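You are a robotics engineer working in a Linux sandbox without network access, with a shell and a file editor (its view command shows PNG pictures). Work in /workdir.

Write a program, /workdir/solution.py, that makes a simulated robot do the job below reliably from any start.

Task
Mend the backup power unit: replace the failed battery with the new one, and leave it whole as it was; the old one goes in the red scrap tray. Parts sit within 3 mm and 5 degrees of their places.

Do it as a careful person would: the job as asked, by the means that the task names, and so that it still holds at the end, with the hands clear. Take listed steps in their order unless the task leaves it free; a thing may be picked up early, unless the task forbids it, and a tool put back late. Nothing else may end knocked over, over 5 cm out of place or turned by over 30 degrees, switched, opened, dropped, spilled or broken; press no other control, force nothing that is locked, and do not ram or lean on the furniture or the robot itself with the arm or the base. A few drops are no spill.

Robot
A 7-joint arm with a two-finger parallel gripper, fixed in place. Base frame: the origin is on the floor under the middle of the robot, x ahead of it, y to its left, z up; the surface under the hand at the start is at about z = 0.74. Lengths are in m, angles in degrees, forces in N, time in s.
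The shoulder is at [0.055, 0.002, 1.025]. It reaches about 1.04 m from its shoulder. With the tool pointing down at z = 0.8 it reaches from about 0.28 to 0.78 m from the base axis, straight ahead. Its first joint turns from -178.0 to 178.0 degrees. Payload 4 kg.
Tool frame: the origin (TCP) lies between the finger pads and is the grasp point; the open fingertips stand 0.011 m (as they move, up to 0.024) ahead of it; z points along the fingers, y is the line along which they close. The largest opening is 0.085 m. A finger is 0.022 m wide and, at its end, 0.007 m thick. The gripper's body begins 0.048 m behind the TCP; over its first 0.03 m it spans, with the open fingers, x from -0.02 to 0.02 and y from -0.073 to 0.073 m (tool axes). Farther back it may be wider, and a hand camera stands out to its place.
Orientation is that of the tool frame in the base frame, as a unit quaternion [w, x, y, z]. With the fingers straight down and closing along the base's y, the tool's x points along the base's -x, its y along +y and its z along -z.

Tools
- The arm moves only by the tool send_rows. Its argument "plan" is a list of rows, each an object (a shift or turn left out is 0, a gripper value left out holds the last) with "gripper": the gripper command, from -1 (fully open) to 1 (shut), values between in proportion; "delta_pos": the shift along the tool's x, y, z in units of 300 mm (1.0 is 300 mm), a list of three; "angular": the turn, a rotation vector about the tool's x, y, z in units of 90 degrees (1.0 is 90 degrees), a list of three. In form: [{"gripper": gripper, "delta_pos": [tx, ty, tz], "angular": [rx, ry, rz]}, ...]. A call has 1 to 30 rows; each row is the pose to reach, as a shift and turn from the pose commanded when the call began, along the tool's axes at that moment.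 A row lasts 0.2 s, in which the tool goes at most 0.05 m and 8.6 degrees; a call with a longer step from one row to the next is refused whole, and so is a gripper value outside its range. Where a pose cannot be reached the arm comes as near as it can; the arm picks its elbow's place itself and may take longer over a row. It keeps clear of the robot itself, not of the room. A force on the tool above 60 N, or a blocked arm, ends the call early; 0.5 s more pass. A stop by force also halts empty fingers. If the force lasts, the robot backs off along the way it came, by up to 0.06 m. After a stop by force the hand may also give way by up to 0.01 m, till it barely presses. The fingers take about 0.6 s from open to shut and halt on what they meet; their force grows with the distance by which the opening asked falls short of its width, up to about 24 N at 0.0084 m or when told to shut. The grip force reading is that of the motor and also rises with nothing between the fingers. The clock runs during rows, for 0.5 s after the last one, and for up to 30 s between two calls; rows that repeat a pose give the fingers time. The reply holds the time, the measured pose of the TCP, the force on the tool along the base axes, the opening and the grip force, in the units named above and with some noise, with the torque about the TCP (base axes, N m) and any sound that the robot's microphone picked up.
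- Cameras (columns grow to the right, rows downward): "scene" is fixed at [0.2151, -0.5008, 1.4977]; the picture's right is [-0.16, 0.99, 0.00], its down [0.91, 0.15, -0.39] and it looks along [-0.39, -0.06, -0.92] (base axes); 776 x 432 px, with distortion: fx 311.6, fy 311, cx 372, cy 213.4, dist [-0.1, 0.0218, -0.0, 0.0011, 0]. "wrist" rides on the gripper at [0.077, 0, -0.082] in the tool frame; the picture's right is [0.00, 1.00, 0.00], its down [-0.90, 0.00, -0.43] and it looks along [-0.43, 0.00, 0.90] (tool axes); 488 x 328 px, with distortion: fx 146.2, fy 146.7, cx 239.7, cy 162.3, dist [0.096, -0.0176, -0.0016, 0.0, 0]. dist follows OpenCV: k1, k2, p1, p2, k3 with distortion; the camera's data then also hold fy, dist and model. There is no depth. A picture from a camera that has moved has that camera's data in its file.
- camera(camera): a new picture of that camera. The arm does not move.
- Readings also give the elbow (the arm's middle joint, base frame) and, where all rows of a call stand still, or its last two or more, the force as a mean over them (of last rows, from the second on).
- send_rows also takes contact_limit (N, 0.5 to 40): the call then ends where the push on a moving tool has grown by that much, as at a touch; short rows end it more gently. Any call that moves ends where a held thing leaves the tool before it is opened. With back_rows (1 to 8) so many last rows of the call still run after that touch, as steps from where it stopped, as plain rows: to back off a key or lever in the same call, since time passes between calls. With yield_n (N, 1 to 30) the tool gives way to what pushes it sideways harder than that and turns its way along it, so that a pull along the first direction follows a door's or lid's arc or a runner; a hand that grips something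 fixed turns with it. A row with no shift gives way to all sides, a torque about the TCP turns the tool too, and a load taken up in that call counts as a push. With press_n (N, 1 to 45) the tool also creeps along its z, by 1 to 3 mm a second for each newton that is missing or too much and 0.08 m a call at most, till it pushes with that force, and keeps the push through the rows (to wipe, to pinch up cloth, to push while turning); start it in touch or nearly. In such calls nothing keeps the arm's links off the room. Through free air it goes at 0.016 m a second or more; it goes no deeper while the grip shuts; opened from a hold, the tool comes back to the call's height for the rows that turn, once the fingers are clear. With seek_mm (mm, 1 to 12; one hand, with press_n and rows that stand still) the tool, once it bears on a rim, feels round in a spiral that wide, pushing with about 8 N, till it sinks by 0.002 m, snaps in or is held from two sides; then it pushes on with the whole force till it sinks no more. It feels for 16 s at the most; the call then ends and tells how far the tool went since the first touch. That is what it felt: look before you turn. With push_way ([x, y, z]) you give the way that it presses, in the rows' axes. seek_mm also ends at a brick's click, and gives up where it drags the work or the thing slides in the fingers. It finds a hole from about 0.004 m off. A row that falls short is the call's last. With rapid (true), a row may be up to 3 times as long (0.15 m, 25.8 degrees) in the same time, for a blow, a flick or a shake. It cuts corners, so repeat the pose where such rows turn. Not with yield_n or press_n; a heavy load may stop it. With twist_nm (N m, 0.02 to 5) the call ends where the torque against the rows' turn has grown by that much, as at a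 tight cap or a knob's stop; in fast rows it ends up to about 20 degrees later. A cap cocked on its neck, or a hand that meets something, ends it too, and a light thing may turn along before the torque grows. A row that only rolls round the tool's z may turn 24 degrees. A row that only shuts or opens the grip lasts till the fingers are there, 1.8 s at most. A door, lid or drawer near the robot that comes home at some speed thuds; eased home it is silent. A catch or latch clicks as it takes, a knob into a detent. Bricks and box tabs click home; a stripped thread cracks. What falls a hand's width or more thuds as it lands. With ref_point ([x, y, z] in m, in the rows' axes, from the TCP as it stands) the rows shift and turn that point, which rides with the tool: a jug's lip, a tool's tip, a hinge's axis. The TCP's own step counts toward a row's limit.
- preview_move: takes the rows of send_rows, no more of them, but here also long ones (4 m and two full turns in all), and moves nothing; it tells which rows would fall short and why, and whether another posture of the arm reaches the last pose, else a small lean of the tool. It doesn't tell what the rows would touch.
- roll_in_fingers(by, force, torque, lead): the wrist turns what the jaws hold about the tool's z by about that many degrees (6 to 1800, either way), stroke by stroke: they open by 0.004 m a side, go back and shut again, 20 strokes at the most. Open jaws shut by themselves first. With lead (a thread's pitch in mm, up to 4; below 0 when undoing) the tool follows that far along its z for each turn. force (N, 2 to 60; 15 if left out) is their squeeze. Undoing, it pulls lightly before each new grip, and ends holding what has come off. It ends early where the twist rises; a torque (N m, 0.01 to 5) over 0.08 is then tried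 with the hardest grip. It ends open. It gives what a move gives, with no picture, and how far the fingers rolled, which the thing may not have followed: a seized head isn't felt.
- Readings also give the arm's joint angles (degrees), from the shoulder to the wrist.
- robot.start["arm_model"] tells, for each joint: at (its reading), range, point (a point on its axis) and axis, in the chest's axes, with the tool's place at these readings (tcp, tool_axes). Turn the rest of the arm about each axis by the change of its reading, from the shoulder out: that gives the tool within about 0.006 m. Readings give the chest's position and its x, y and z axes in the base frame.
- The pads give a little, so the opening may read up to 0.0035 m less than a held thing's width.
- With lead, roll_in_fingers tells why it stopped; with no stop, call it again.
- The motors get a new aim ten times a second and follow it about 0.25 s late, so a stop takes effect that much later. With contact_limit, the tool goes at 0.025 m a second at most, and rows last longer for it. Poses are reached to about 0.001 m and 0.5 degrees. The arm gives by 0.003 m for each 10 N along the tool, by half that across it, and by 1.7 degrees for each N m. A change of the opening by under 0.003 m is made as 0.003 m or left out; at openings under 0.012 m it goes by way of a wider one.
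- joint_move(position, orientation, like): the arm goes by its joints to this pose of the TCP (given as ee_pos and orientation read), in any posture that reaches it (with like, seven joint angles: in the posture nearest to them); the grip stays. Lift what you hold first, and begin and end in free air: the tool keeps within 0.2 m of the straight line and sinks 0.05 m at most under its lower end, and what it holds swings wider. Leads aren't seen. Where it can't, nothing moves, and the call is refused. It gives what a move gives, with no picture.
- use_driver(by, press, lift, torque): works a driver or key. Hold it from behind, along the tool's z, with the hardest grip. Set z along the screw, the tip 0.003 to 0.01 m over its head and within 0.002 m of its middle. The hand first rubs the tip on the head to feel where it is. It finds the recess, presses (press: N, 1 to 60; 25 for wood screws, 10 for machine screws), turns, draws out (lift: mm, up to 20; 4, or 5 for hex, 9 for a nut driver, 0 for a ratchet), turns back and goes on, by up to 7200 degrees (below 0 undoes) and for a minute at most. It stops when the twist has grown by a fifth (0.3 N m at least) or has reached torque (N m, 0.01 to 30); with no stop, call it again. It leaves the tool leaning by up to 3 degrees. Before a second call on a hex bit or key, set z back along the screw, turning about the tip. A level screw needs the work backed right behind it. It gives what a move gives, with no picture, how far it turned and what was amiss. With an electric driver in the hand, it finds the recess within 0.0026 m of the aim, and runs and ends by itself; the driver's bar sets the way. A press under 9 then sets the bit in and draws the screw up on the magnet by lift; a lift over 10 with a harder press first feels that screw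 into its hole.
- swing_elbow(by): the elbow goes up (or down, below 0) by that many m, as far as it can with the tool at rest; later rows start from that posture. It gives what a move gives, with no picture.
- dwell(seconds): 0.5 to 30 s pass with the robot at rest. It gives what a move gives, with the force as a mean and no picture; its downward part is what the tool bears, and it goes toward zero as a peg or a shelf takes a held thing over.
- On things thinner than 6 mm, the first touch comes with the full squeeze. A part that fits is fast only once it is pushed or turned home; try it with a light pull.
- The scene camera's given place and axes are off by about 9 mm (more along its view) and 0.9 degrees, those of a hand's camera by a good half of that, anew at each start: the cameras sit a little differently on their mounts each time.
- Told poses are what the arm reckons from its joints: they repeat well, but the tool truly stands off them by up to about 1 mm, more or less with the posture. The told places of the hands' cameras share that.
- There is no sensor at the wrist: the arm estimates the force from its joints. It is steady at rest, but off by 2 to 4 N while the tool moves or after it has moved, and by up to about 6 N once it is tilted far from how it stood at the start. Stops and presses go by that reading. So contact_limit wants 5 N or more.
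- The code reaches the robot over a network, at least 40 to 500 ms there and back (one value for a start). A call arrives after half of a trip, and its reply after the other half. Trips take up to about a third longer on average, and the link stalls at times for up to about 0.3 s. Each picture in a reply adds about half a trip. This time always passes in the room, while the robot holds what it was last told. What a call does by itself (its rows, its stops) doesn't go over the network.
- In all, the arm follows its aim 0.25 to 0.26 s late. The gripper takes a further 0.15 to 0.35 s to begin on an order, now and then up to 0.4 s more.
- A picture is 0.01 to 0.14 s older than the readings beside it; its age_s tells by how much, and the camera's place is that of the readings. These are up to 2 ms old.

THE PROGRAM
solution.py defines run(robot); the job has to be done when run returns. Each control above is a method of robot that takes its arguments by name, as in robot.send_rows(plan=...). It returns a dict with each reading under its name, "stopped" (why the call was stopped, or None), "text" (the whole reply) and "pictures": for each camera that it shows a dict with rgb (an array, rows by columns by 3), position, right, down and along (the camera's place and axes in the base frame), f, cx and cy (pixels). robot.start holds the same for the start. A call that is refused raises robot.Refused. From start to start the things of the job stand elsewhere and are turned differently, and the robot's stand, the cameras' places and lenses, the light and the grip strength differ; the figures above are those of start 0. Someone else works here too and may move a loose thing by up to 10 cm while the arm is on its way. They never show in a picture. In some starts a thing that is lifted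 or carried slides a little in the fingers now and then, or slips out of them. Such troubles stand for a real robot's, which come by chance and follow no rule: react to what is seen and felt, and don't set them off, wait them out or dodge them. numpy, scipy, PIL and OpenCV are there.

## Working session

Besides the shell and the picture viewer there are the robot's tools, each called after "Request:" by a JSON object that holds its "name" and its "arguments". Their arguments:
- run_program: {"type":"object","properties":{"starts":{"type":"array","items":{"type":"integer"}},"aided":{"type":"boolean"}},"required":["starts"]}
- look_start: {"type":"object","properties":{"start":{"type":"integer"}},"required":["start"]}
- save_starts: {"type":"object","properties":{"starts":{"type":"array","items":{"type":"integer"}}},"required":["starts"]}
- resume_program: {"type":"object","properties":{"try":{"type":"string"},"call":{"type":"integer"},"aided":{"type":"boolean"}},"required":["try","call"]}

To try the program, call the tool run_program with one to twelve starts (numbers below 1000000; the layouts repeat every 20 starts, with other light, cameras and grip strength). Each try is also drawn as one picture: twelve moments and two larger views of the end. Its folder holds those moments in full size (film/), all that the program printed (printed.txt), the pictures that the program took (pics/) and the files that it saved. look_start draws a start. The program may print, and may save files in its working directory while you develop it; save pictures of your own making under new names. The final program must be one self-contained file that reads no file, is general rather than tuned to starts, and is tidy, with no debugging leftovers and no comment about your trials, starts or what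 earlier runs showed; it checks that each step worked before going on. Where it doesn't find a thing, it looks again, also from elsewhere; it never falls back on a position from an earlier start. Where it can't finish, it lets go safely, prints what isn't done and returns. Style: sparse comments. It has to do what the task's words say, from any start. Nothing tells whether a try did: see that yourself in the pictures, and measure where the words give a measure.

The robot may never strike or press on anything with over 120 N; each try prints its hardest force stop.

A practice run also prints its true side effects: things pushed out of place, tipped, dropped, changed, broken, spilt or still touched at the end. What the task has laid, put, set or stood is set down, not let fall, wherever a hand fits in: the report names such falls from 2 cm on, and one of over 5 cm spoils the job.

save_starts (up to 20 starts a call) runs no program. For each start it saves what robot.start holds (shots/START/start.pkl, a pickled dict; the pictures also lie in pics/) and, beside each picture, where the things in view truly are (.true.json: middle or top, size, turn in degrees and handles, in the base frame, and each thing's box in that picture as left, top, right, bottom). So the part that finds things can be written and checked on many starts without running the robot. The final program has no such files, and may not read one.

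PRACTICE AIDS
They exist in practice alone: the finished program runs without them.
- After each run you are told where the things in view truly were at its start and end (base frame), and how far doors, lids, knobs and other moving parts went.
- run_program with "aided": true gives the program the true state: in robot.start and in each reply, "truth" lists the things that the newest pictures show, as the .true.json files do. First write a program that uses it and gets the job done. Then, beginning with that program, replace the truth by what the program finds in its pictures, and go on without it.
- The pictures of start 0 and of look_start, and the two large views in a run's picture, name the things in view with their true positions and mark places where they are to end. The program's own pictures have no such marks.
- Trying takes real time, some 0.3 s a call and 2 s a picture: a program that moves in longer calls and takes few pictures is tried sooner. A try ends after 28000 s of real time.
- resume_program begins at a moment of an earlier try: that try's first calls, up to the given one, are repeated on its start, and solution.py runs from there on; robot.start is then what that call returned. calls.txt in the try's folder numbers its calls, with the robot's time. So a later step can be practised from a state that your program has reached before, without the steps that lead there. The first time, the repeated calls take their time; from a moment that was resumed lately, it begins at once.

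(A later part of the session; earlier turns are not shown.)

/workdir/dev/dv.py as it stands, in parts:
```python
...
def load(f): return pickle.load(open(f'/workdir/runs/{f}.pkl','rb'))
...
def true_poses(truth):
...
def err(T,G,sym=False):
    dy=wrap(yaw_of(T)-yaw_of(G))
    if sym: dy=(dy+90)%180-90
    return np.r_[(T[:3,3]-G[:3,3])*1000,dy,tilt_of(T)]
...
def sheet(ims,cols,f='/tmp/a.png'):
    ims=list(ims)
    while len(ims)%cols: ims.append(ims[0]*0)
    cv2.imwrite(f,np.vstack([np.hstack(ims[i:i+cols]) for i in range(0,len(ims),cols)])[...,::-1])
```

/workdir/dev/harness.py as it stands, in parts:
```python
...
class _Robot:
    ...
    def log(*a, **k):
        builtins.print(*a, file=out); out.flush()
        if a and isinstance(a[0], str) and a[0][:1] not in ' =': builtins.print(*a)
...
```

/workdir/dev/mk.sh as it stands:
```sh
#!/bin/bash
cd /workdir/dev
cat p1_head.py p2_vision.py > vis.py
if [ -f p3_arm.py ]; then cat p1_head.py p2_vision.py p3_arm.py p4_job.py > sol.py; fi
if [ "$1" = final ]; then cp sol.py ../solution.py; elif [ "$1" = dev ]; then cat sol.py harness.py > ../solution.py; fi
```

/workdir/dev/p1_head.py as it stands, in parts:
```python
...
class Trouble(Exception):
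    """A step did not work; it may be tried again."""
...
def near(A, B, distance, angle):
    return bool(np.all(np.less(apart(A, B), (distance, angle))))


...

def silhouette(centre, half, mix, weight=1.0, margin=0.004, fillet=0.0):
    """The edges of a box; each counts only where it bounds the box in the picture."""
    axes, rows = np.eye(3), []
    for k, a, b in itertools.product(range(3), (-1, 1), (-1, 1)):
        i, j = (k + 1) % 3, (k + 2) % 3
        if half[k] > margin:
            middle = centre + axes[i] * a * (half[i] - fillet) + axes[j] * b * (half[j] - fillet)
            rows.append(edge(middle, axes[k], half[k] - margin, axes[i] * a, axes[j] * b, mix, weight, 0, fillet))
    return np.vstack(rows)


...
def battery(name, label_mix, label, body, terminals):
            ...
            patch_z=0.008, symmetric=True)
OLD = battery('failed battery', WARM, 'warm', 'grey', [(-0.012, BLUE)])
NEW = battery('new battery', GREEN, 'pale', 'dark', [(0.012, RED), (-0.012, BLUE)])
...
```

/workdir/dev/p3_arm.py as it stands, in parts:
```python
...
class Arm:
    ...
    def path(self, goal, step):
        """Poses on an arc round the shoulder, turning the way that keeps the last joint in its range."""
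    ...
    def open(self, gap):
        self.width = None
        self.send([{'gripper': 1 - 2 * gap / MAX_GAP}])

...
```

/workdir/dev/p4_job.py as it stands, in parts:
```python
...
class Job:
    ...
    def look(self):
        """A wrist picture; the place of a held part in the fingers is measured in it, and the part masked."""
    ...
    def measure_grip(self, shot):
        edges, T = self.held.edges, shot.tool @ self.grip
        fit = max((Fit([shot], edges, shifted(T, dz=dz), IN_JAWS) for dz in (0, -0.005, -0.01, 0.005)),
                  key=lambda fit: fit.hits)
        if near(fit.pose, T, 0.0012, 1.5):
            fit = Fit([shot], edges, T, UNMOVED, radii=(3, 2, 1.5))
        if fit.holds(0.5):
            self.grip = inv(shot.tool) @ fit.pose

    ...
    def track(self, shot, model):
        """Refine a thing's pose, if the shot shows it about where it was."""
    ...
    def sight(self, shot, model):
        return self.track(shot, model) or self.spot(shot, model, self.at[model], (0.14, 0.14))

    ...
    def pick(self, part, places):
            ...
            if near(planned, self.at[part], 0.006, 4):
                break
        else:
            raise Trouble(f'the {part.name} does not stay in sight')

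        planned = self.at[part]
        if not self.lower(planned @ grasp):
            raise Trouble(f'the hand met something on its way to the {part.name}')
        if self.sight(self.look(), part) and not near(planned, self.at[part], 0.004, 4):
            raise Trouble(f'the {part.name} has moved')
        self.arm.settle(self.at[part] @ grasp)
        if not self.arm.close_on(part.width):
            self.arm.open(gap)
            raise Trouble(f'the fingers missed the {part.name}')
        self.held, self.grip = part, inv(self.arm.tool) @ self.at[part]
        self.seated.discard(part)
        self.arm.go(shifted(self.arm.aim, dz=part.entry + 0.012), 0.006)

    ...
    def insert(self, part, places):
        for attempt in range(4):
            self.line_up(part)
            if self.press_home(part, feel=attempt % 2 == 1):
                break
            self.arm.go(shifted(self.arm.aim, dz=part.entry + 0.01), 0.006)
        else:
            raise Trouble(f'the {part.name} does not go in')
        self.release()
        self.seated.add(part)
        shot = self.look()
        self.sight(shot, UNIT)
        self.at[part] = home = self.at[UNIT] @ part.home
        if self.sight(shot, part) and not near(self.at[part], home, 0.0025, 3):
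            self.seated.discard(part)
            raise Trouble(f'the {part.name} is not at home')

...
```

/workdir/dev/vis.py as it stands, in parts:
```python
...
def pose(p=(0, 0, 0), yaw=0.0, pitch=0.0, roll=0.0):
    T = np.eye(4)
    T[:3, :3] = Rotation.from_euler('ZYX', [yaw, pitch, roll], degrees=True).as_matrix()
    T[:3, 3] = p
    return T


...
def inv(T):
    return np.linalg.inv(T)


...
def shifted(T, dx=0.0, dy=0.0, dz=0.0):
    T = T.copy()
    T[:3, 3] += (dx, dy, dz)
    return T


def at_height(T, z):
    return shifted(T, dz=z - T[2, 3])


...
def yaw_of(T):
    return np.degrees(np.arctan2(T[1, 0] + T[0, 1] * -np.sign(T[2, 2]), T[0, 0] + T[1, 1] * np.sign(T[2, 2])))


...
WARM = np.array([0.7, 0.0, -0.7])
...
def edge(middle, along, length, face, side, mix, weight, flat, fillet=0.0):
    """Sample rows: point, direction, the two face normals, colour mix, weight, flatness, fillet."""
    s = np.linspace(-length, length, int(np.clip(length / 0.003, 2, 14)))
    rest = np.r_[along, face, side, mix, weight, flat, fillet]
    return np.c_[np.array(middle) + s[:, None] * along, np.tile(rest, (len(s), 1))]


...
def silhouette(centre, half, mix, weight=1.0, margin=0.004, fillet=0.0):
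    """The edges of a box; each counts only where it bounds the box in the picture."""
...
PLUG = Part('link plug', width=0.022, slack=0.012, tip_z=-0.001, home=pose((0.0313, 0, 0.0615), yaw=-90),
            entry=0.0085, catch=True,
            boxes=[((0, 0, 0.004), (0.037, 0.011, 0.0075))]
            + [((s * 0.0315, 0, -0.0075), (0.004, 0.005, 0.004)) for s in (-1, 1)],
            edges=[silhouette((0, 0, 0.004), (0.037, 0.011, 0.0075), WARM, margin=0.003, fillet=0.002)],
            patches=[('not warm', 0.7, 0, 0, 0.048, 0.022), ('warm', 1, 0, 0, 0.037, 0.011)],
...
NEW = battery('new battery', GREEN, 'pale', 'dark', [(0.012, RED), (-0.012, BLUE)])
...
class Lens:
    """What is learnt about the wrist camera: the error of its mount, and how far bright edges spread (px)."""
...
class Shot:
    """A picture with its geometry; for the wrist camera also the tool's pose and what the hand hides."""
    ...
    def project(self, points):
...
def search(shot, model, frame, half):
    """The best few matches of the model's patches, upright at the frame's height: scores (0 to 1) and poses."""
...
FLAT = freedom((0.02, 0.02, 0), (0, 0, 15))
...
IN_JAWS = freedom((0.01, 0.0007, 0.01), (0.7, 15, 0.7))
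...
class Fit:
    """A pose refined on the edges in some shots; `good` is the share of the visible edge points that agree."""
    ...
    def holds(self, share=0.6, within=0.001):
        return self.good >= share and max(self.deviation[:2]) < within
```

View /tmp/a.png

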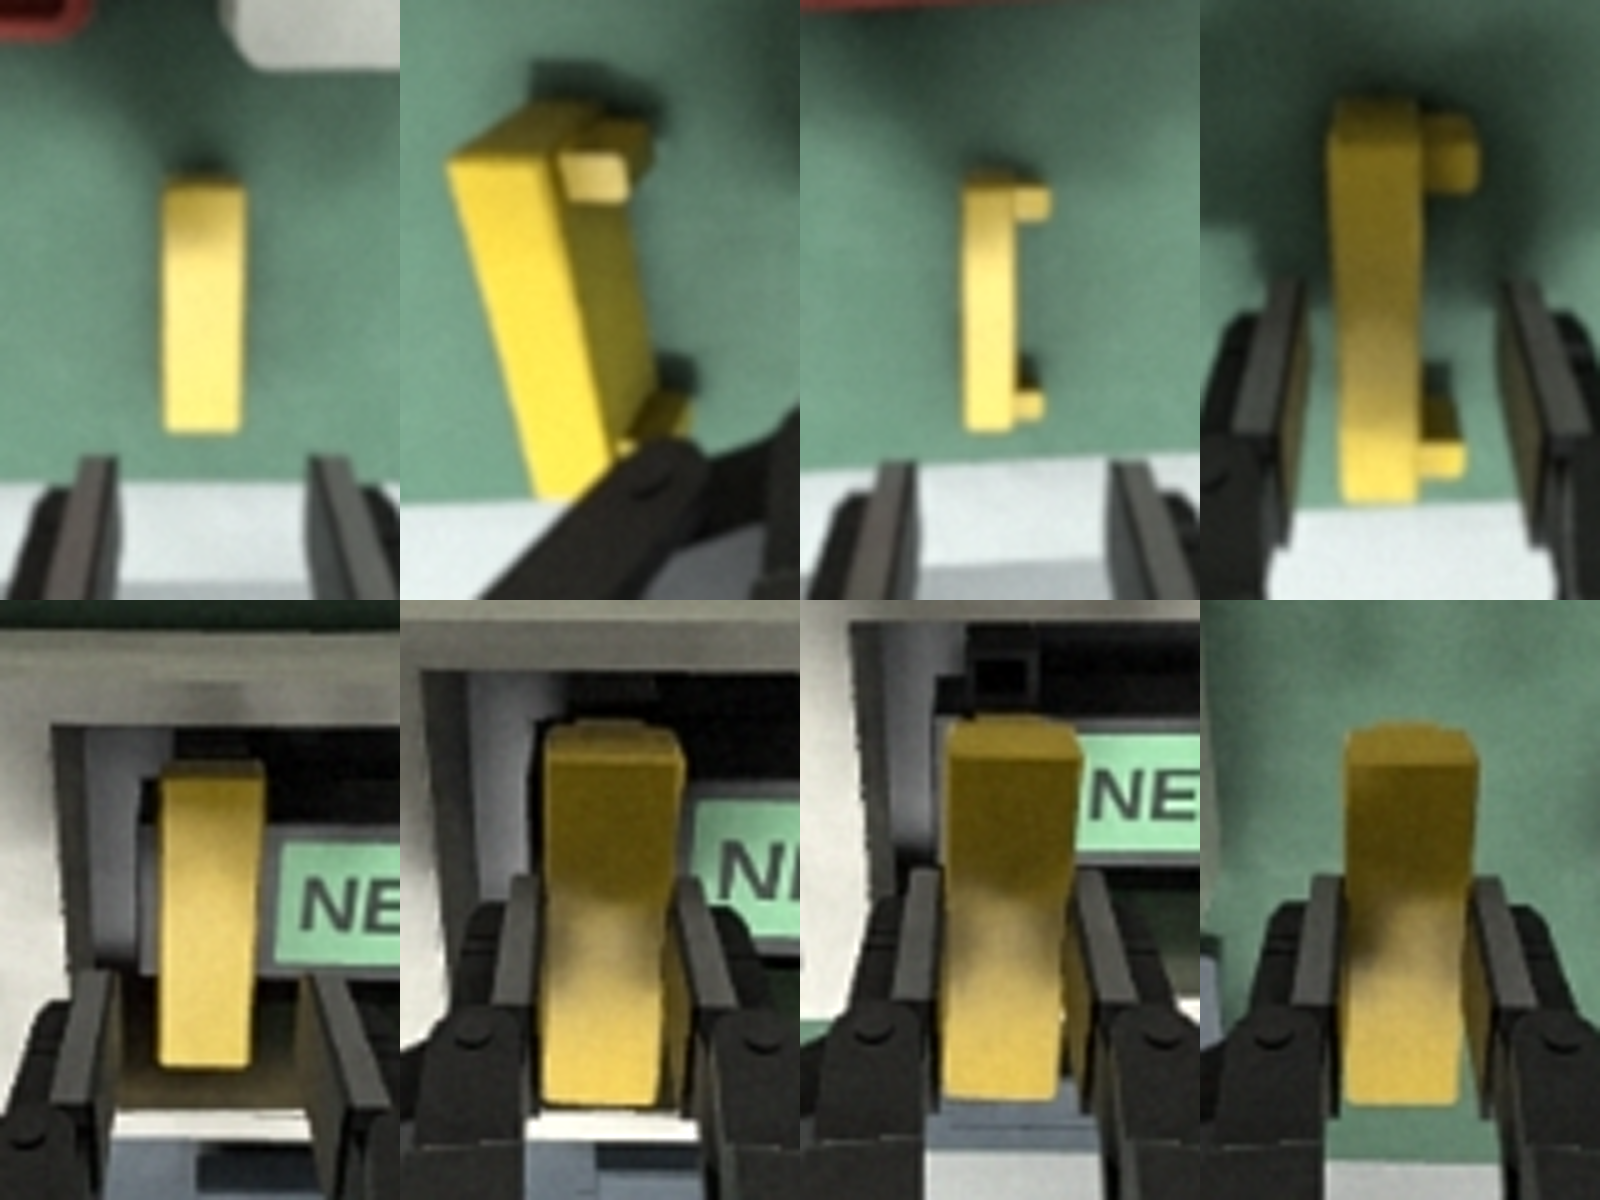

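```bash
cd /workdir/dev; cp p1_head.py p1_head.v1; cp p2_vision.py p2_vision.v1; cp p4_job.py p4_job.v1
python3 - <<'E'
import re
s=open('p1_head.py').read()
s=s.replace("int(np.clip(length / 0.003, 2, 14))","int(np.clip(length / 0.003, 4, 14))")
s=s.replace('''            edges=[silhouette((0, 0, 0.004), (0.037, 0.011, 0.0075), WARM, margin=0.003, fillet=0.002)],''',
'''            edges=[silhouette((0, 0, 0.004), (0.037, 0.011, 0.0075), WARM, margin=0.003, fillet=0.002)],''')
open('p1_head.py','w').write(s)
E
cat > t9.py <<'E'
from dv import *
import vis,sys
def shot_of(d):
    L=Lens(); L.error,L.spread=d['lens']
    return Shot(d['pictures']['wrist'],L,d['gap'])
data=[]
for f in sorted(glob.glob('/workdir/runs/01[01]_*/s*.pkl'))+sorted(glob.glob('/workdir/runs/009_*/s*.pkl')):
    d=pickle.load(open(f,'rb'))
    t=[t for t in d['truth'] or [] if 'plug' in t['name']]
    u=[t for t in d['truth'] or [] if t['name']=='backup power unit']
    if not t or t[0]['tilt']>3 or d['held'] or 'power unit' not in d['at'] or 'cover' in d['seated'] or 'link plug' not in d['at']: continue
    s=shot_of(d); G=pose(t[0]['centre'],t[0]['yaw']+90)
    if np.linalg.norm(s.tool[:2,3]-G[:2,3])>0.02: continue
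    if (inv(s.tool)@G)[0,0]<0: G=G@pose(yaw=180)
    # common offset from the unit's estimate
    U=true_poses(d['truth']).get('unit')
    if U is None: continue
    G=d['at']['power unit']@inv(U)@G
    G=at_height(G,0.7575 if G[2,3]<0.77 else 0.8075)
    data.append((f[14:],s,G))
print(len(data))
def test(edges,name):
    R={}
    for f,s,G in data:
        h=s.tool[2,3]-G[2,3]
        key=('unit' if G[2,3]>0.79 else 'mat')+(' low' if h<0.035 else ' high')
        for dx in (-0.004,0,0.004):
            fit=Fit([s],edges,G@pose((dx,0.001,0)),FLAT,radii=(8,5,3,2,1.5))
            D=inv(G)@fit.pose
            R.setdefault(key,[]).append(np.r_[D[:2,3]*1000,yaw_of(D),fit.good])
    print(name)
    for k in sorted(R):
        a=np.array(R[k]); print('  ',k,len(a),'mean',a.mean(0),'sd',a.std(0),'min',a.min(0),'max',a.max(0))
if __name__=='__main__':
    test(PLUG.edges,'now')
    for w in (0.3,0.1):
        e=PLUG.edges.copy(); e[e[:,2]<0.009,15]=w; test(e,'low %g'%w)
    e=PLUG.edges.copy(); e=e[e[:,2]>0.009]; test(e,'top only')
E
./mk.sh; python3 t9.py
```

```text
76
now
   mat high 48 mean [-1.66  0.13 -0.01  0.97] sd [0.89 0.57 0.2  0.05] min [-3.61 -0.68 -0.34  0.89] max [0.08 1.71 0.45 1.  ]
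   mat low 21 mean [-0.54 -0.35  0.11  0.95] sd [1.59 0.38 0.12 0.05] min [-4.92 -1.01 -0.07  0.79] max [1.06 0.26 0.33 1.  ]
   unit high 105 mean [-2.32 -0.29 -0.25  0.89] sd [1.81 0.47 0.22 0.02] min [-5.09 -1.09 -0.79  0.79] max [0.33 1.   0.24 0.97]
   unit low 54 mean [-0.74 -0.3  -0.24  0.94] sd [1.17 0.45 0.09 0.05] min [-5.55 -0.91 -0.45  0.79] max [ 0.52  0.86 -0.07  1.  ]
low 0.3
   mat high 48 mean [-0.64  0.14  0.01  0.93] sd [0.8  0.57 0.2  0.04] min [-2.33 -0.68 -0.32  0.89] max [0.86 1.7  0.43 1.  ]
   mat low 21 mean [-0.45 -0.36  0.09  0.95] sd [0.81 0.38 0.14 0.02] min [-2.17 -1.01 -0.12  0.95] max [0.6  0.26 0.3  1.  ]
   unit high 105 mean [-0.42 -0.29 -0.22  0.9 ] sd [0.32 0.47 0.19 0.01] min [-1.22 -1.07 -0.73  0.89] max [0.38 0.97 0.2  0.97]
   unit low 54 mean [-0.56 -0.3  -0.25  0.94] sd [0.47 0.45 0.1  0.04] min [-1.65 -0.92 -0.46  0.87] max [ 0.51  0.86 -0.07  1.  ]
low 0.1
   mat high 48 mean [-0.56  0.14  0.01  0.92] sd [0.81 0.57 0.2  0.04] min [-2.3  -0.68 -0.33  0.89] max [0.96 1.7  0.42 1.  ]
   mat low 21 mean [-0.52 -0.36  0.08  0.95] sd [0.81 0.38 0.13 0.  ] min [-2.23 -1.01 -0.13  0.95] max [0.52 0.26 0.28 0.95]
   unit high 105 mean [-0.41 -0.29 -0.23  0.9 ] sd [0.32 0.48 0.19 0.01] min [-1.19 -1.06 -0.72  0.89] max [0.39 0.97 0.16 0.97]
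   unit low 54 mean [-0.58 -0.3  -0.25  0.94] sd [0.48 0.45 0.1  0.04] min [-1.69 -0.92 -0.47  0.87] max [ 0.51  0.86 -0.07  1.  ]
top only
   mat high 48 mean [-0.52  0.14  0.01  1.  ] sd [0.82 0.56 0.21 0.  ] min [-2.29 -0.69 -0.35  1.  ] max [1.01 1.69 0.42 1.  ]
   mat low 21 mean [-0.55 -0.36  0.08  1.  ] sd [0.81 0.38 0.13 0.  ] min [-2.26 -1.01 -0.13  1.  ] max [0.49 0.26 0.28 1.  ]
   unit high 105 mean [-0.41 -0.29 -0.24  1.  ] sd [0.32 0.48 0.2  0.  ] min [-1.18 -1.05 -0.71  1.  ] max [0.4  0.97 0.14 1.  ]
   unit low 54 mean [-0.59 -0.3  -0.25  1.  ] sd [0.48 0.45 0.11 0.01] min [-1.71 -0.92 -0.47  0.96] max [ 0.51  0.86 -0.08  1.  ]
```

```bash
cd /workdir/dev; cat > t10.py <<'E'
from t9 import *
import t9
def mk(fillet,w):
    e=silhouette((0, 0, 0.004), (0.037, 0.011, 0.0075), WARM, margin=0.003, fillet=fillet); e[e[:,2]<0.009,15]=w; return e
test(mk(0.001,0.2),'f1')
held=[]
for f in sorted(glob.glob('/workdir/runs/01[01]_*/s*.pkl'))+sorted(glob.glob('/workdir/runs/009_*/s*.pkl')):
    d=pickle.load(open(f,'rb'))
    t=[t for t in d['truth'] or [] if 'plug' in t['name']]
    if not t or t[0]['tilt']>1 or d['held']!='link plug': continue
    s=shot_of(d); G=pose(t[0]['centre'],t[0]['yaw']+90)
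    if (inv(s.tool)@G)[0,0]<0: G=G@pose(yaw=180)
    U=true_poses(d['truth']).get('unit')
    if U is None: continue
    G=d['at']['power unit']@inv(U)@G
    held.append((f[14:],s,G))
print(len(held))
for name,e in (('f2 w1',mk(0.002,1)),('f2 w.2',mk(0.002,.2)),('f1 w.2',mk(0.001,.2)),('f1 w1',mk(0.001,1))):
    R=[]
    for f,s,G in held:
        for dx,dz in ((0,0),(0,0.005),(0.003,0.002),(-0.003,0)):
            T=G@pose((dx,0,dz))
            fit=max((Fit([s], e, shifted(T, dz=dz), IN_JAWS) for dz in (0, -0.005, -0.01, 0.005)), key=lambda fit: fit.hits)
            D=inv(G)@fit.pose
            R.append(np.r_[D[:3,3]*1000,Rotation.from_matrix(D[:3,:3]).as_euler('ZYX',degrees=True)[1],fit.good,fit.hits,fit.deviation[[0,2]]*1000,np.degrees(fit.deviation[4])])
    a=np.array(R); print(name,'mean',a.mean(0),'\n    sd',a.std(0),'\n    min',a.min(0),'\n    max',a.max(0))
E
python3 t10.py
```

```text
76
f1
   mat high 48 mean [-0.17  0.14  0.01  0.9 ] sd [0.81 0.57 0.21 0.03] min [-1.9  -0.7  -0.34  0.87] max [1.35 1.71 0.42 1.  ]
   mat low 21 mean [ 0.04 -0.35  0.1   0.96] sd [0.79 0.41 0.11 0.03] min [-1.62 -1.03 -0.11  0.89] max [1.06 0.29 0.26 1.  ]
   unit high 105 mean [ 0.1  -0.28 -0.22  0.88] sd [0.32 0.47 0.19 0.04] min [-0.68 -1.08 -0.73  0.76] max [0.94 0.97 0.13 0.97]
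   unit low 54 mean [ 0.01 -0.3  -0.25  0.89] sd [0.48 0.43 0.11 0.06] min [-1.1  -0.9  -0.47  0.8 ] max [ 1.15  0.82 -0.03  1.  ]
45
f2 w1 mean [ 0.01 -0.15  0.79  0.21  0.95 20.82  0.55  0.95  1.25] 
    sd [0.72 0.42 0.65 0.81 0.04 1.41 0.09 0.14 0.13] 
    min [-3.73 -0.82 -1.14 -4.9   0.88 18.    0.4   0.65  0.9 ] 
    max [ 1.36  0.87  2.55  1.66  1.   24.    0.76  1.2   1.46]
f2 w.2 mean [ 0.09 -0.14  0.91  0.03  0.94 20.49  0.9   1.17  1.6 ] 
    sd [0.74 0.41 0.85 0.92 0.05 1.57 0.13 0.3  0.63] 
    min [-4.41 -0.85 -3.44 -6.24  0.82 18.    0.69  0.82  1.11] 
    max [ 1.58  0.92  4.06  5.96  1.   24.    1.29  4.3   8.96]
f1 w.2 mean [-0.58 -0.14 -0.14 -0.12  0.93 19.87  0.92  1.22  1.63] 
    sd [0.58 0.41 0.72 0.64 0.04 1.46 0.14 0.3  0.59] 
    min [-2.04 -1.   -3.47 -5.05  0.77 17.    0.7   0.84  1.14] 
    max [ 0.93  0.92  1.72  1.49  1.   23.    1.34  4.34  9.05]
f1 w1 mean [-0.81 -0.15 -0.45  0.26  0.93 20.24  0.58  1.02  1.33] 
    sd [0.7  0.42 0.72 0.96 0.04 1.54 0.09 0.15 0.16] 
    min [-4.38 -0.86 -2.37 -5.44  0.83 18.    0.42  0.7   0.95] 
    max [ 0.58  0.96  2.71  6.02  1.   24.    0.76  1.27  1.76]
```

```bash
cd /workdir/dev; python3 - <<'E'
s=open('p1_head.py').read()
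s=s.replace('''def silhouette(centre, half, mix, weight=1.0, margin=0.004, fillet=0.0):
    """The edges of a box; each counts only where it bounds the box in the picture."""''','''def silhouette(centre, half, mix, weight=1.0, margin=0.004, fillet=0.0):
    """The edges of a box; each counts only where it bounds the box in the picture."""''')
s=s.replace('''            edges=[silhouette((0, 0, 0.004), (0.037, 0.011, 0.0075), WARM, margin=0.003, fillet=0.002)],''',
'''            edges=[silhouette((0, 0, 0.004), (0.037, 0.011, 0.0075), WARM, margin=0.003, fillet=0.0012)],''')
s=s.replace('''OLD = battery(''','''PLUG.edges[PLUG.edges[:, 2] < 0.009, 15] = 0.25
OLD = battery(''',1)
open('p1_head.py','w').write(s)
s=open('p4_job.py').read()
s=s.replace("if fit.holds(0.5):\n            self.grip","if fit.holds(0.5, 0.002):\n            self.grip")
s=s.replace('''        if self.sight(self.look(), part) and not near(planned, self.at[part], 0.004, 4):
            raise Trouble(f'the {part.name} has moved')
''','''        if not self.track(self.look(), part) or not near(planned, self.at[part], 0.004, 4):
            raise Trouble(f'the {part.name} has moved')
''')
s=s.replace("if self.sight(shot, part) and not near(self.at[part], home, 0.0025, 3):","if self.sight(shot, part) and not near(self.at[part], home, 0.004, 4):")
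open('p4_job.py','w').write(s)
E
./mk.sh dev; cat > stats.sh <<'E'
#!/bin/bash
# brief per-run digest
for d in "$@"; do echo "--- $d  $(grep -o ' t[0-9]* n' $d/log.txt | tail -1)"; grep -v '^ \|^==' $d/log.txt | uniq -c | cut -c1-200; grep -B0 'left the tool' $d/log.txt | cut -c1-120; done
E
chmod +x stats.sh
```

```text
(no output)
```

Request:
{"name": "run_program", "arguments": {"starts": [5,7,9,10,11,13,15,16,17,18,19,23], "aided": true}}

```text
start 5: the program ran to its end; ended at 64 s after 28 calls; force stops 0; side effects: none; picture: runs/012_start5/film.png
truly, at the start (base frame, m): new battery middle [0.25, -0.424, 0.772], turned -111.0 degrees; battery cover middle [0.448, -0.308, 0.83], turned -135.0 degrees; red scrap tray top [0.627, -0.129, 0.75], turned 45.0 degrees; green job board middle [0.435, -0.265, 0.743], turned -135.0 degrees; backup power unit middle [0.476, -0.281, 0.784], turned -135.0 degrees
truly, at the end (base frame, m): new battery middle [0.25, -0.424, 0.772], turned -111.0 degrees; battery cover middle [0.448, -0.308, 0.83], turned -135.0 degrees; red scrap tray top [0.627, -0.129, 0.75], turned 45.0 degrees; red scrap tray middle [0.627, -0.129, 0.758], turned -135.0 degrees; backup power unit middle [0.476, -0.281, 0.784], turned -135.0 degrees; backup power leaflet middle [0.753, -0.408, 0.873], turned -142.0 degrees; green job board middle [0.435, -0.265, 0.743], turned -135.0 degrees
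Stopped: the new battery is nowhere to be seen. Not done: find the unit, the tray and the new battery; take the cover off; pull the link plug; put the failed battery in the tray; put the new battery in; put the link plug back; put the cover back.

start 7: the program ran to its end; ended at 187 s after 110 calls; force stops 0; side effects: none; picture: runs/012_start7/film.png
truly, at the start (base frame, m): new battery middle [0.353, -0.429, 0.772], turned 92.0 degrees; battery cover middle [0.448, -0.308, 0.83], turned -135.0 degrees; red scrap tray top [0.627, -0.13, 0.75], turned 45.0 degrees; backup power unit middle [0.475, -0.281, 0.784], turned -135.0 degrees; green job board middle [0.435, -0.265, 0.743], turned -135.0 degrees; red scrap tray middle [0.627, -0.13, 0.758], turned -135.0 degrees
truly, at the end (base frame, m): battery cover middle [0.448, -0.309, 0.83], turned -135.0 degrees; failed battery middle [0.626, -0.129, 0.776], turned -135.0 degrees; red scrap tray top [0.627, -0.13, 0.75], turned 45.0 degrees; backup power unit middle [0.476, -0.281, 0.784], turned -135.0 degrees; green job board middle [0.435, -0.265, 0.743], turned -135.0 degrees; red scrap tray middle [0.627, -0.13, 0.758], turned -135.0 degrees; backup power leaflet middle [0.744, -0.436, 0.873], turned -137.0 degrees
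The battery is replaced and the unit is whole again.

start 9: the program ran to its end; ended at 68 s after 33 calls; force stops 0; side effects: none; picture: runs/012_start9/film.png
truly, at the start (base frame, m): new battery middle [0.247, -0.417, 0.772], turned 77.0 degrees; battery cover middle [0.448, -0.308, 0.83], turned -135.0 degrees; red scrap tray top [0.627, -0.13, 0.75], turned 45.0 degrees; red scrap tray middle [0.627, -0.13, 0.758], turned -135.0 degrees; backup power unit middle [0.475, -0.281, 0.784], turned -135.0 degrees; green job board middle [0.435, -0.265, 0.743], turned -135.0 degrees
truly, at the end (base frame, m): new battery middle [0.247, -0.417, 0.772], turned 77.0 degrees; battery cover middle [0.448, -0.308, 0.83], turned -135.0 degrees; red scrap tray top [0.627, -0.13, 0.75], turned 45.0 degrees; red scrap tray middle [0.627, -0.13, 0.758], turned -135.0 degrees; backup power unit middle [0.475, -0.281, 0.784], turned -135.0 degrees; green job board middle [0.435, -0.265, 0.743], turned -135.0 degrees; backup power leaflet middle [0.648, -0.498, 0.873], turned -141.0 degrees
Stopped: the new battery is nowhere to be seen. Not done: find the unit, the tray and the new battery; take the cover off; pull the link plug; put the failed battery in the tray; put the new battery in; put the link plug back; put the cover back.

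start 10: the program ran to its end; ended at 199 s after 135 calls; force stops 0; side effects: none; picture: runs/012_start10/film.png
truly, at the start (base frame, m): new battery middle [0.341, -0.513, 0.772], turned 97.0 degrees; battery cover middle [0.484, -0.414, 0.83], turned -135.0 degrees; red scrap tray top [0.663, -0.236, 0.75], turned 45.0 degrees; green job board middle [0.47, -0.371, 0.743], turned -135.0 degrees; backup power unit middle [0.511, -0.387, 0.784], turned -135.0 degrees
truly, at the end (base frame, m): battery cover middle [0.484, -0.415, 0.83], turned -135.0 degrees; failed battery middle [0.662, -0.235, 0.776], turned -135.0 degrees; red scrap tray top [0.663, -0.236, 0.75], turned 45.0 degrees; backup power unit middle [0.511, -0.387, 0.784], turned -135.0 degrees; green job board middle [0.47, -0.371, 0.743], turned -135.0 degrees; backup power leaflet middle [0.74, -0.507, 0.873], turned -134.0 degrees; red scrap tray middle [0.663, -0.236, 0.758], turned -135.0 degrees
Trying again: the link plug has moved.
The battery is replaced and the unit is whole again.

start 11: the program ran to its end; ended at 206 s after 110 calls; force stops 0; side effects: none; picture: runs/012_start11/film.png
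truly, at the start (base frame, m): new battery middle [0.33, -0.47, 0.772], turned -98.0 degrees; battery cover middle [0.484, -0.273, 0.83], turned -135.0 degrees; red scrap tray top [0.663, -0.094, 0.75], turned 45.0 degrees; backup power unit middle [0.511, -0.246, 0.784], turned -135.0 degrees; green job board middle [0.47, -0.23, 0.743], turned -135.0 degrees; backup power leaflet middle [0.638, -0.482, 0.873], turned -138.0 degrees
truly, at the end (base frame, m): battery cover middle [0.484, -0.273, 0.83], turned -135.0 degrees; failed battery middle [0.662, -0.094, 0.776], turned -135.0 degrees; red scrap tray top [0.663, -0.094, 0.75], turned 45.0 degrees; backup power unit middle [0.511, -0.246, 0.784], turned -135.0 degrees; green job board middle [0.47, -0.23, 0.743], turned -135.0 degrees; backup power leaflet middle [0.638, -0.482, 0.873], turned -138.0 degrees; red scrap tray middle [0.663, -0.094, 0.758], turned -135.0 degrees
The battery is replaced and the unit is whole again.

start 13: the program ran to its end; ended at 177 s after 110 calls; force stops 0; side effects: none; picture: runs/012_start13/film.png
truly, at the start (base frame, m): new battery middle [0.377, -0.493, 0.772], turned 91.0 degrees; battery cover middle [0.448, -0.379, 0.83], turned -135.0 degrees; red scrap tray top [0.627, -0.2, 0.75], turned 45.0 degrees; red scrap tray middle [0.627, -0.2, 0.758], turned -135.0 degrees; backup power unit middle [0.475, -0.352, 0.784], turned -135.0 degrees; green job board middle [0.435, -0.336, 0.743], turned -135.0 degrees
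truly, at the end (base frame, m): battery cover middle [0.448, -0.379, 0.83], turned -135.0 degrees; backup power unit middle [0.476, -0.352, 0.784], turned -135.0 degrees; green job board middle [0.435, -0.336, 0.743], turned -135.0 degrees; backup power leaflet middle [0.608, -0.588, 0.873], turned -139.0 degrees; red scrap tray middle [0.627, -0.2, 0.758], turned -135.0 degrees
The battery is replaced and the unit is whole again.

start 15: the program ran to its end; ended at 210 s after 125 calls; force stops 0; side effects: none; picture: runs/012_start15/film.png
truly, at the start (base frame, m): new battery middle [0.378, -0.525, 0.772], turned -17.0 degrees; battery cover middle [0.484, -0.344, 0.83], turned -135.0 degrees; red scrap tray top [0.663, -0.165, 0.75], turned 45.0 degrees; red scrap tray middle [0.663, -0.165, 0.758], turned -135.0 degrees; backup power unit middle [0.511, -0.317, 0.784], turned -135.0 degrees
truly, at the end (base frame, m): battery cover middle [0.484, -0.344, 0.83], turned -135.0 degrees; failed battery middle [0.662, -0.166, 0.776], turned -135.0 degrees; red scrap tray top [0.663, -0.165, 0.75], turned 45.0 degrees; backup power unit middle [0.511, -0.317, 0.784], turned -135.0 degrees; green job board middle [0.47, -0.301, 0.743], turned -135.0 degrees; red scrap tray middle [0.663, -0.165, 0.758], turned -135.0 degrees; backup power leaflet middle [0.806, -0.46, 0.873], turned -141.0 degrees
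Trying again: the link plug has moved.
The battery is replaced and the unit is whole again.

start 16: the program ran to its end; ended at 188 s after 126 calls; force stops 0; side effects: none; picture: runs/012_start16/film.png
truly, at the start (base frame, m): new battery middle [0.456, -0.486, 0.772], turned 50.0 degrees; battery cover middle [0.59, -0.308, 0.83], turned -135.0 degrees; red scrap tray top [0.769, -0.13, 0.75], turned 45.0 degrees
truly, at the end (base frame, m): battery cover middle [0.59, -0.308, 0.83], turned -135.0 degrees; failed battery middle [0.768, -0.128, 0.776], turned -135.0 degrees; red scrap tray top [0.769, -0.13, 0.75], turned 45.0 degrees; backup power unit middle [0.617, -0.281, 0.784], turned -135.0 degrees; green job board middle [0.576, -0.265, 0.743], turned -135.0 degrees; red scrap tray middle [0.769, -0.13, 0.758], turned -135.0 degrees; backup power leaflet middle [0.881, -0.42, 0.873], turned -141.0 degrees
The battery is replaced and the unit is whole again.

start 17: the program ran to its end; ended at 173 s after 110 calls; force stops 0; side effects: none; picture: runs/012_start17/film.png
truly, at the start (base frame, m): new battery middle [0.015, -0.695, 0.772], turned 134.0 degrees; battery cover middle [0.149, -0.635, 0.83], turned -180.0 degrees; red scrap tray top [0.402, -0.635, 0.75], turned 0.0 degrees; green job board middle [0.17, -0.595, 0.743], turned -180.0 degrees; backup power unit middle [0.188, -0.635, 0.784], turned -180.0 degrees
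truly, at the end (base frame, m): battery cover middle [0.149, -0.635, 0.83], turned -180.0 degrees; backup power unit middle [0.187, -0.635, 0.784], turned -180.0 degrees; green job board middle [0.17, -0.595, 0.743], turned -180.0 degrees; red scrap tray middle [0.402, -0.635, 0.758], turned -180.0 degrees; backup power leaflet middle [0.213, -0.945, 0.873], turned 173.0 degrees
The battery is replaced and the unit is whole again.

start 18: the program ran to its end; ended at 201 s after 127 calls; force stops 0; side effects: none; picture: runs/012_start18/film.png
truly, at the start (base frame, m): new battery middle [0.254, -0.437, 0.772], turned 175.0 degrees; battery cover middle [0.249, -0.535, 0.83], turned -180.0 degrees; red scrap tray top [0.502, -0.535, 0.75], turned 0.0 degrees; backup power unit middle [0.288, -0.535, 0.784], turned -180.0 degrees; green job board middle [0.27, -0.495, 0.743], turned -180.0 degrees; red scrap tray middle [0.502, -0.535, 0.758], turned -180.0 degrees
truly, at the end (base frame, m): battery cover middle [0.249, -0.535, 0.83], turned -180.0 degrees; backup power unit middle [0.287, -0.535, 0.784], turned -180.0 degrees; green job board middle [0.27, -0.495, 0.743], turned -180.0 degrees; red scrap tray middle [0.502, -0.535, 0.758], turned -180.0 degrees; backup power leaflet middle [0.358, -0.836, 0.873], turned 168.0 degrees
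Trying again: the new battery has moved.
The battery is replaced and the unit is whole again.

start 19: the program ran to its end; ended at 197 s after 116 calls; force stops 0; side effects: none; picture: runs/012_start19/film.png
truly, at the start (base frame, m): new battery middle [0.344, -0.49, 0.772], turned -154.0 degrees; battery cover middle [0.484, -0.414, 0.83], turned -135.0 degrees; red scrap tray top [0.663, -0.236, 0.75], turned 45.0 degrees
truly, at the end (base frame, m): battery cover middle [0.484, -0.415, 0.83], turned -135.0 degrees; failed battery middle [0.662, -0.235, 0.776], turned -135.0 degrees; red scrap tray top [0.663, -0.236, 0.75], turned 45.0 degrees; backup power unit middle [0.511, -0.387, 0.784], turned -135.0 degrees; green job board middle [0.47, -0.371, 0.743], turned -135.0 degrees; backup power leaflet middle [0.698, -0.603, 0.873], turned -127.0 degrees; red scrap tray middle [0.663, -0.236, 0.758], turned -135.0 degrees
The battery is replaced and the unit is whole again.

start 23: the program ran to its end; ended at 233 s after 129 calls; force stops 0; side effects: none; picture: runs/012_start23/film.png
truly, at the start (base frame, m): new battery middle [0.291, -0.332, 0.772], turned -75.0 degrees; battery cover middle [0.413, -0.273, 0.83], turned -135.0 degrees; red scrap tray top [0.592, -0.094, 0.75], turned 45.0 degrees; red scrap tray middle [0.592, -0.094, 0.758], turned -135.0 degrees; backup power unit middle [0.44, -0.246, 0.784], turned -135.0 degrees; green job board middle [0.399, -0.23, 0.743], turned -135.0 degrees
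truly, at the end (base frame, m): battery cover middle [0.413, -0.273, 0.83], turned -135.0 degrees; failed battery middle [0.591, -0.094, 0.776], turned -135.0 degrees; red scrap tray top [0.592, -0.094, 0.75], turned 45.0 degrees; backup power unit middle [0.44, -0.246, 0.784], turned -135.0 degrees; green job board middle [0.4, -0.23, 0.743], turned -135.0 degrees; red scrap tray middle [0.592, -0.094, 0.758], turned -135.0 degrees; backup power leaflet middle [0.721, -0.409, 0.873], turned -124.0 degrees
Trying again: the new battery has moved.
The battery is replaced and the unit is whole again.
```

```bash
cd /workdir/dev; cat >> dv.py <<'E'
def shot_of(d):
    L=Lens(); L.error,L.spread=d['lens']
    return Shot(d['pictures']['wrist'],L,d['gap'])
def crop(d,name,w=50,h=50,sc=4,raw=False):
    s=shot_of(d); t=[t for t in d['truth'] if name in t['name'] and 'centre' in t]
    if not t: return None
    c=s.project(np.array(t[0]['centre'])).astype(int)
    im=d['pictures']['wrist']['rgb'] if raw else np.clip(s.rgb,0,255).astype(np.uint8)
    c=np.clip(c,0,(487,327))
    im=np.pad(im,((h,h),(w,w),(0,0)))[c[1]:c[1]+2*h,c[0]:c[0]+2*w]
    return cv2.resize(im,None,fx=sc,fy=sc,interpolation=cv2.INTER_CUBIC)
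E
cat > /tmp/v3.py <<'E'
import sys; sys.path.insert(0,'/workdir/dev')
from dv import *
ims=[]
for r in ('012_start5','012_start9'):
  k=0
  for f in sorted(glob.glob(f'/workdir/runs/{r}/s*.pkl'))[2:]:
    d=pickle.load(open(f,'rb')); im=crop(d,'new battery',40,40,4)
    if im is None or 'power unit' not in d['at']: continue
    s=shot_of(d); G=true_poses(d['truth'])['new battery']
    res=search(s,NEW,at_height(d['at']['power unit'],0.772),(0.55,0.35))
    fit=Fit([s],NEW.edges,G,FLAT)
    print(f[-20:],[(round(float(a),2),np.round(err(T,G))) for a,T in res][:2],fit.good,fit.hits,err(fit.pose,G))
    if k<8: ims.append(im)
    k+=1
sheet(ims,4)
E
python3 /tmp/v3.py; grep "calib" ../runs/012_start{5,9}/log.txt
```

```text
/012_start5/s003.pkl [(0.63, array([ -82.,  201.,   -0., -158.,    0.])), (0.62, array([-116.,  206.,   -0., -178.,    0.]))] 0.9107142857142857 51 [ 3.49 -0.54  0.    0.52  0.  ]
/012_start5/s004.pkl [(0.63, array([379., 218.,   0.,  72.,   0.])), (0.62, array([370., 213.,   0.,  37.,   0.]))] 0.0 0 [0. 0. 0. 0. 0.]
/012_start5/s005.pkl [(0.6, array([ 292.,   53.,    0., -114.,    0.])), (0.6, array([ 3., -2., -0.,  1.,  0.]))] 0.8928571428571429 50 [ 0.44 -3.02  0.    0.31  0.  ]
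/012_start5/s006.pkl [(0.63, array([353., 196.,   0., -14.,   0.])), (0.61, array([-196.,  166.,   -0.,  111.,    0.]))] 0.9821428571428571 55 [-0.19 -1.    0.    0.52  0.  ]
/012_start5/s007.pkl [(0.62, array([ 411.,    2.,    0., -159.,    0.])), (0.6, array([491., 268.,   0., -79.,   0.]))] 0.7666666666666667 23 [ 0.16 -6.33  0.   -0.76  0.  ]
/012_start5/s008.pkl [(0.66, array([309., 212.,   0., -14.,   0.])), (0.66, array([341., 198.,   0.,  21.,   0.]))] 0.7857142857142857 44 [ 0.97 -2.72  0.    0.02  0.  ]
/012_start5/s009.pkl [(0.6, array([ -69., -374.,   -0., -109.,    0.])), (0.6, array([-138.,  193.,   -0.,   76.,    0.]))] 1.0 56 [ 0.29 -0.67  0.    0.62  0.  ]
/012_start5/s010.pkl [(0.63, array([  57.,  359.,    0., -159.,    0.])), (0.61, array([ 64.,  14.,  -0., 166.,   0.]))] 0.6956521739130435 16 [ 1.69 -3.52  0.    0.02  0.  ]
/012_start5/s011.pkl [(0.69, array([397., 213.,   0.,  -4.,   0.])), (0.64, array([404., 209.,   0.,  16.,   0.]))] 0.90625 29 [ 0.39 -2.64  0.    0.92  0.  ]
/012_start5/s012.pkl [(0.74, array([415., 234.,   0.,  51.,   0.])), (0.72, array([408., 230.,   0.,  31.,   0.]))] 1.0 56 [-0.82 -1.43  0.    0.73  0.  ]
/012_start5/s013.pkl [(0.61, array([ -8., 247.,  -0., 111.,   0.])), (0.6, array([ 77., 476.,   0.,  26.,   0.]))] 0.0 0 [0. 0. 0. 0. 0.]
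/012_start9/s004.pkl [(0.65, array([353., 357.,   0., 152.,   0.])), (0.64, array([444., 271.,   0., 157.,   0.]))] 0.0 0 [0. 0. 0. 0. 0.]
/012_start9/s005.pkl [(0.62, array([-202.,  207.,    0.,  -23.,    0.])), (0.62, array([-204.,  205.,    0.,    2.,    0.]))] 0.7142857142857143 40 [ 6.28  2.44 -0.   -0.39  0.  ]
/012_start9/s006.pkl [(0.66, array([ 385.,  207.,    0., -118.,    0.])), (0.65, array([ 380.,  201.,    0., -138.,    0.]))] 0.11538461538461539 3 [ 6.66 -1.25 -0.    2.42  0.  ]
/012_start9/s007.pkl [(0.6, array([-145.,  228.,   -0., -152.,    0.])), (0.6, array([423., 231.,   0., 158.,   0.]))] 0.6964285714285714 39 [1.33 0.23 0.   0.58 0.  ]
/012_start9/s008.pkl [(0.69, array([386., 194.,   0., 178.,   0.])), (0.65, array([377., 196.,   0., 158.,   0.]))] 0.7857142857142857 44 [-0.12  1.1   0.    0.5   0.  ]
/012_start9/s009.pkl [(0.6, array([ 67., 430.,   0., -92.,   0.])), (0.59, array([ 72., 470.,   0., -77.,   0.]))] 0.35 7 [ 3.34 -8.48  0.    0.37  0.  ]
/012_start9/s010.pkl [(0.66, array([ 347.,  194.,    0., -172.,    0.])), (0.65, array([ 356.,  196.,    0., -152.,    0.]))] 0.6785714285714286 38 [ 0.37 -0.52  0.    0.16  0.  ]
/012_start9/s011.pkl [(0.58, array([-159.,  206.,   -0.,  -87.,    0.])), (0.58, array([ 30., 410.,   0., 163.,   0.]))] 0.8035714285714286 45 [0.89 1.23 0.   0.76 0.  ]
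/012_start9/s012.pkl [(0.62, array([-32., 320.,   0.,  18.,   0.])), (0.6, array([-30., 322.,   0.,  38.,   0.]))] 0.0 0 [0. 0. 0. 0. 0.]
/012_start9/s013.pkl [(0.72, array([ 372.,  162.,    0., -172.,    0.])), (0.7, array([ 384.,  171.,    0., -152.,    0.]))] 0.8 16 [ 1.67  0.45 -0.    1.01  0.  ]
/012_start9/s014.pkl [(0.62, array([ -3., 228.,  -0., 138.,   0.])), (0.61, array([225., 234.,   0., 143.,   0.]))] 0.9285714285714286 52 [0.26 0.48 0.   0.76 0.  ]
/012_start9/s015.pkl [(0.6, array([305.,  88.,   0., -37.,   0.])), (0.6, array([-16., 247.,  -0., -72.,   0.]))] 0.0 0 [0. 0. 0. 0. 0.]
../runs/012_start5/log.txt:     calib good 1.00/350 dev 0.26 [-3.52  7.33  6.   -4.54  0.9   2.86] 0.26 [ 0.18  0.24  0.13  2.68  1.45  6.29 87.15] err(-0.5 -0.8 0.0 y0.4 T0)
../runs/012_start9/log.txt:     calib good 1.00/354 dev 0.26 [  2.47  -0.98  -9.1    6.66 -11.84  -5.97] 0.92 [ 0.21  0.31  0.15  2.79  1.65  6.92 87.75] err(1.3 0.5 -0.0 y0.2 T0)
```

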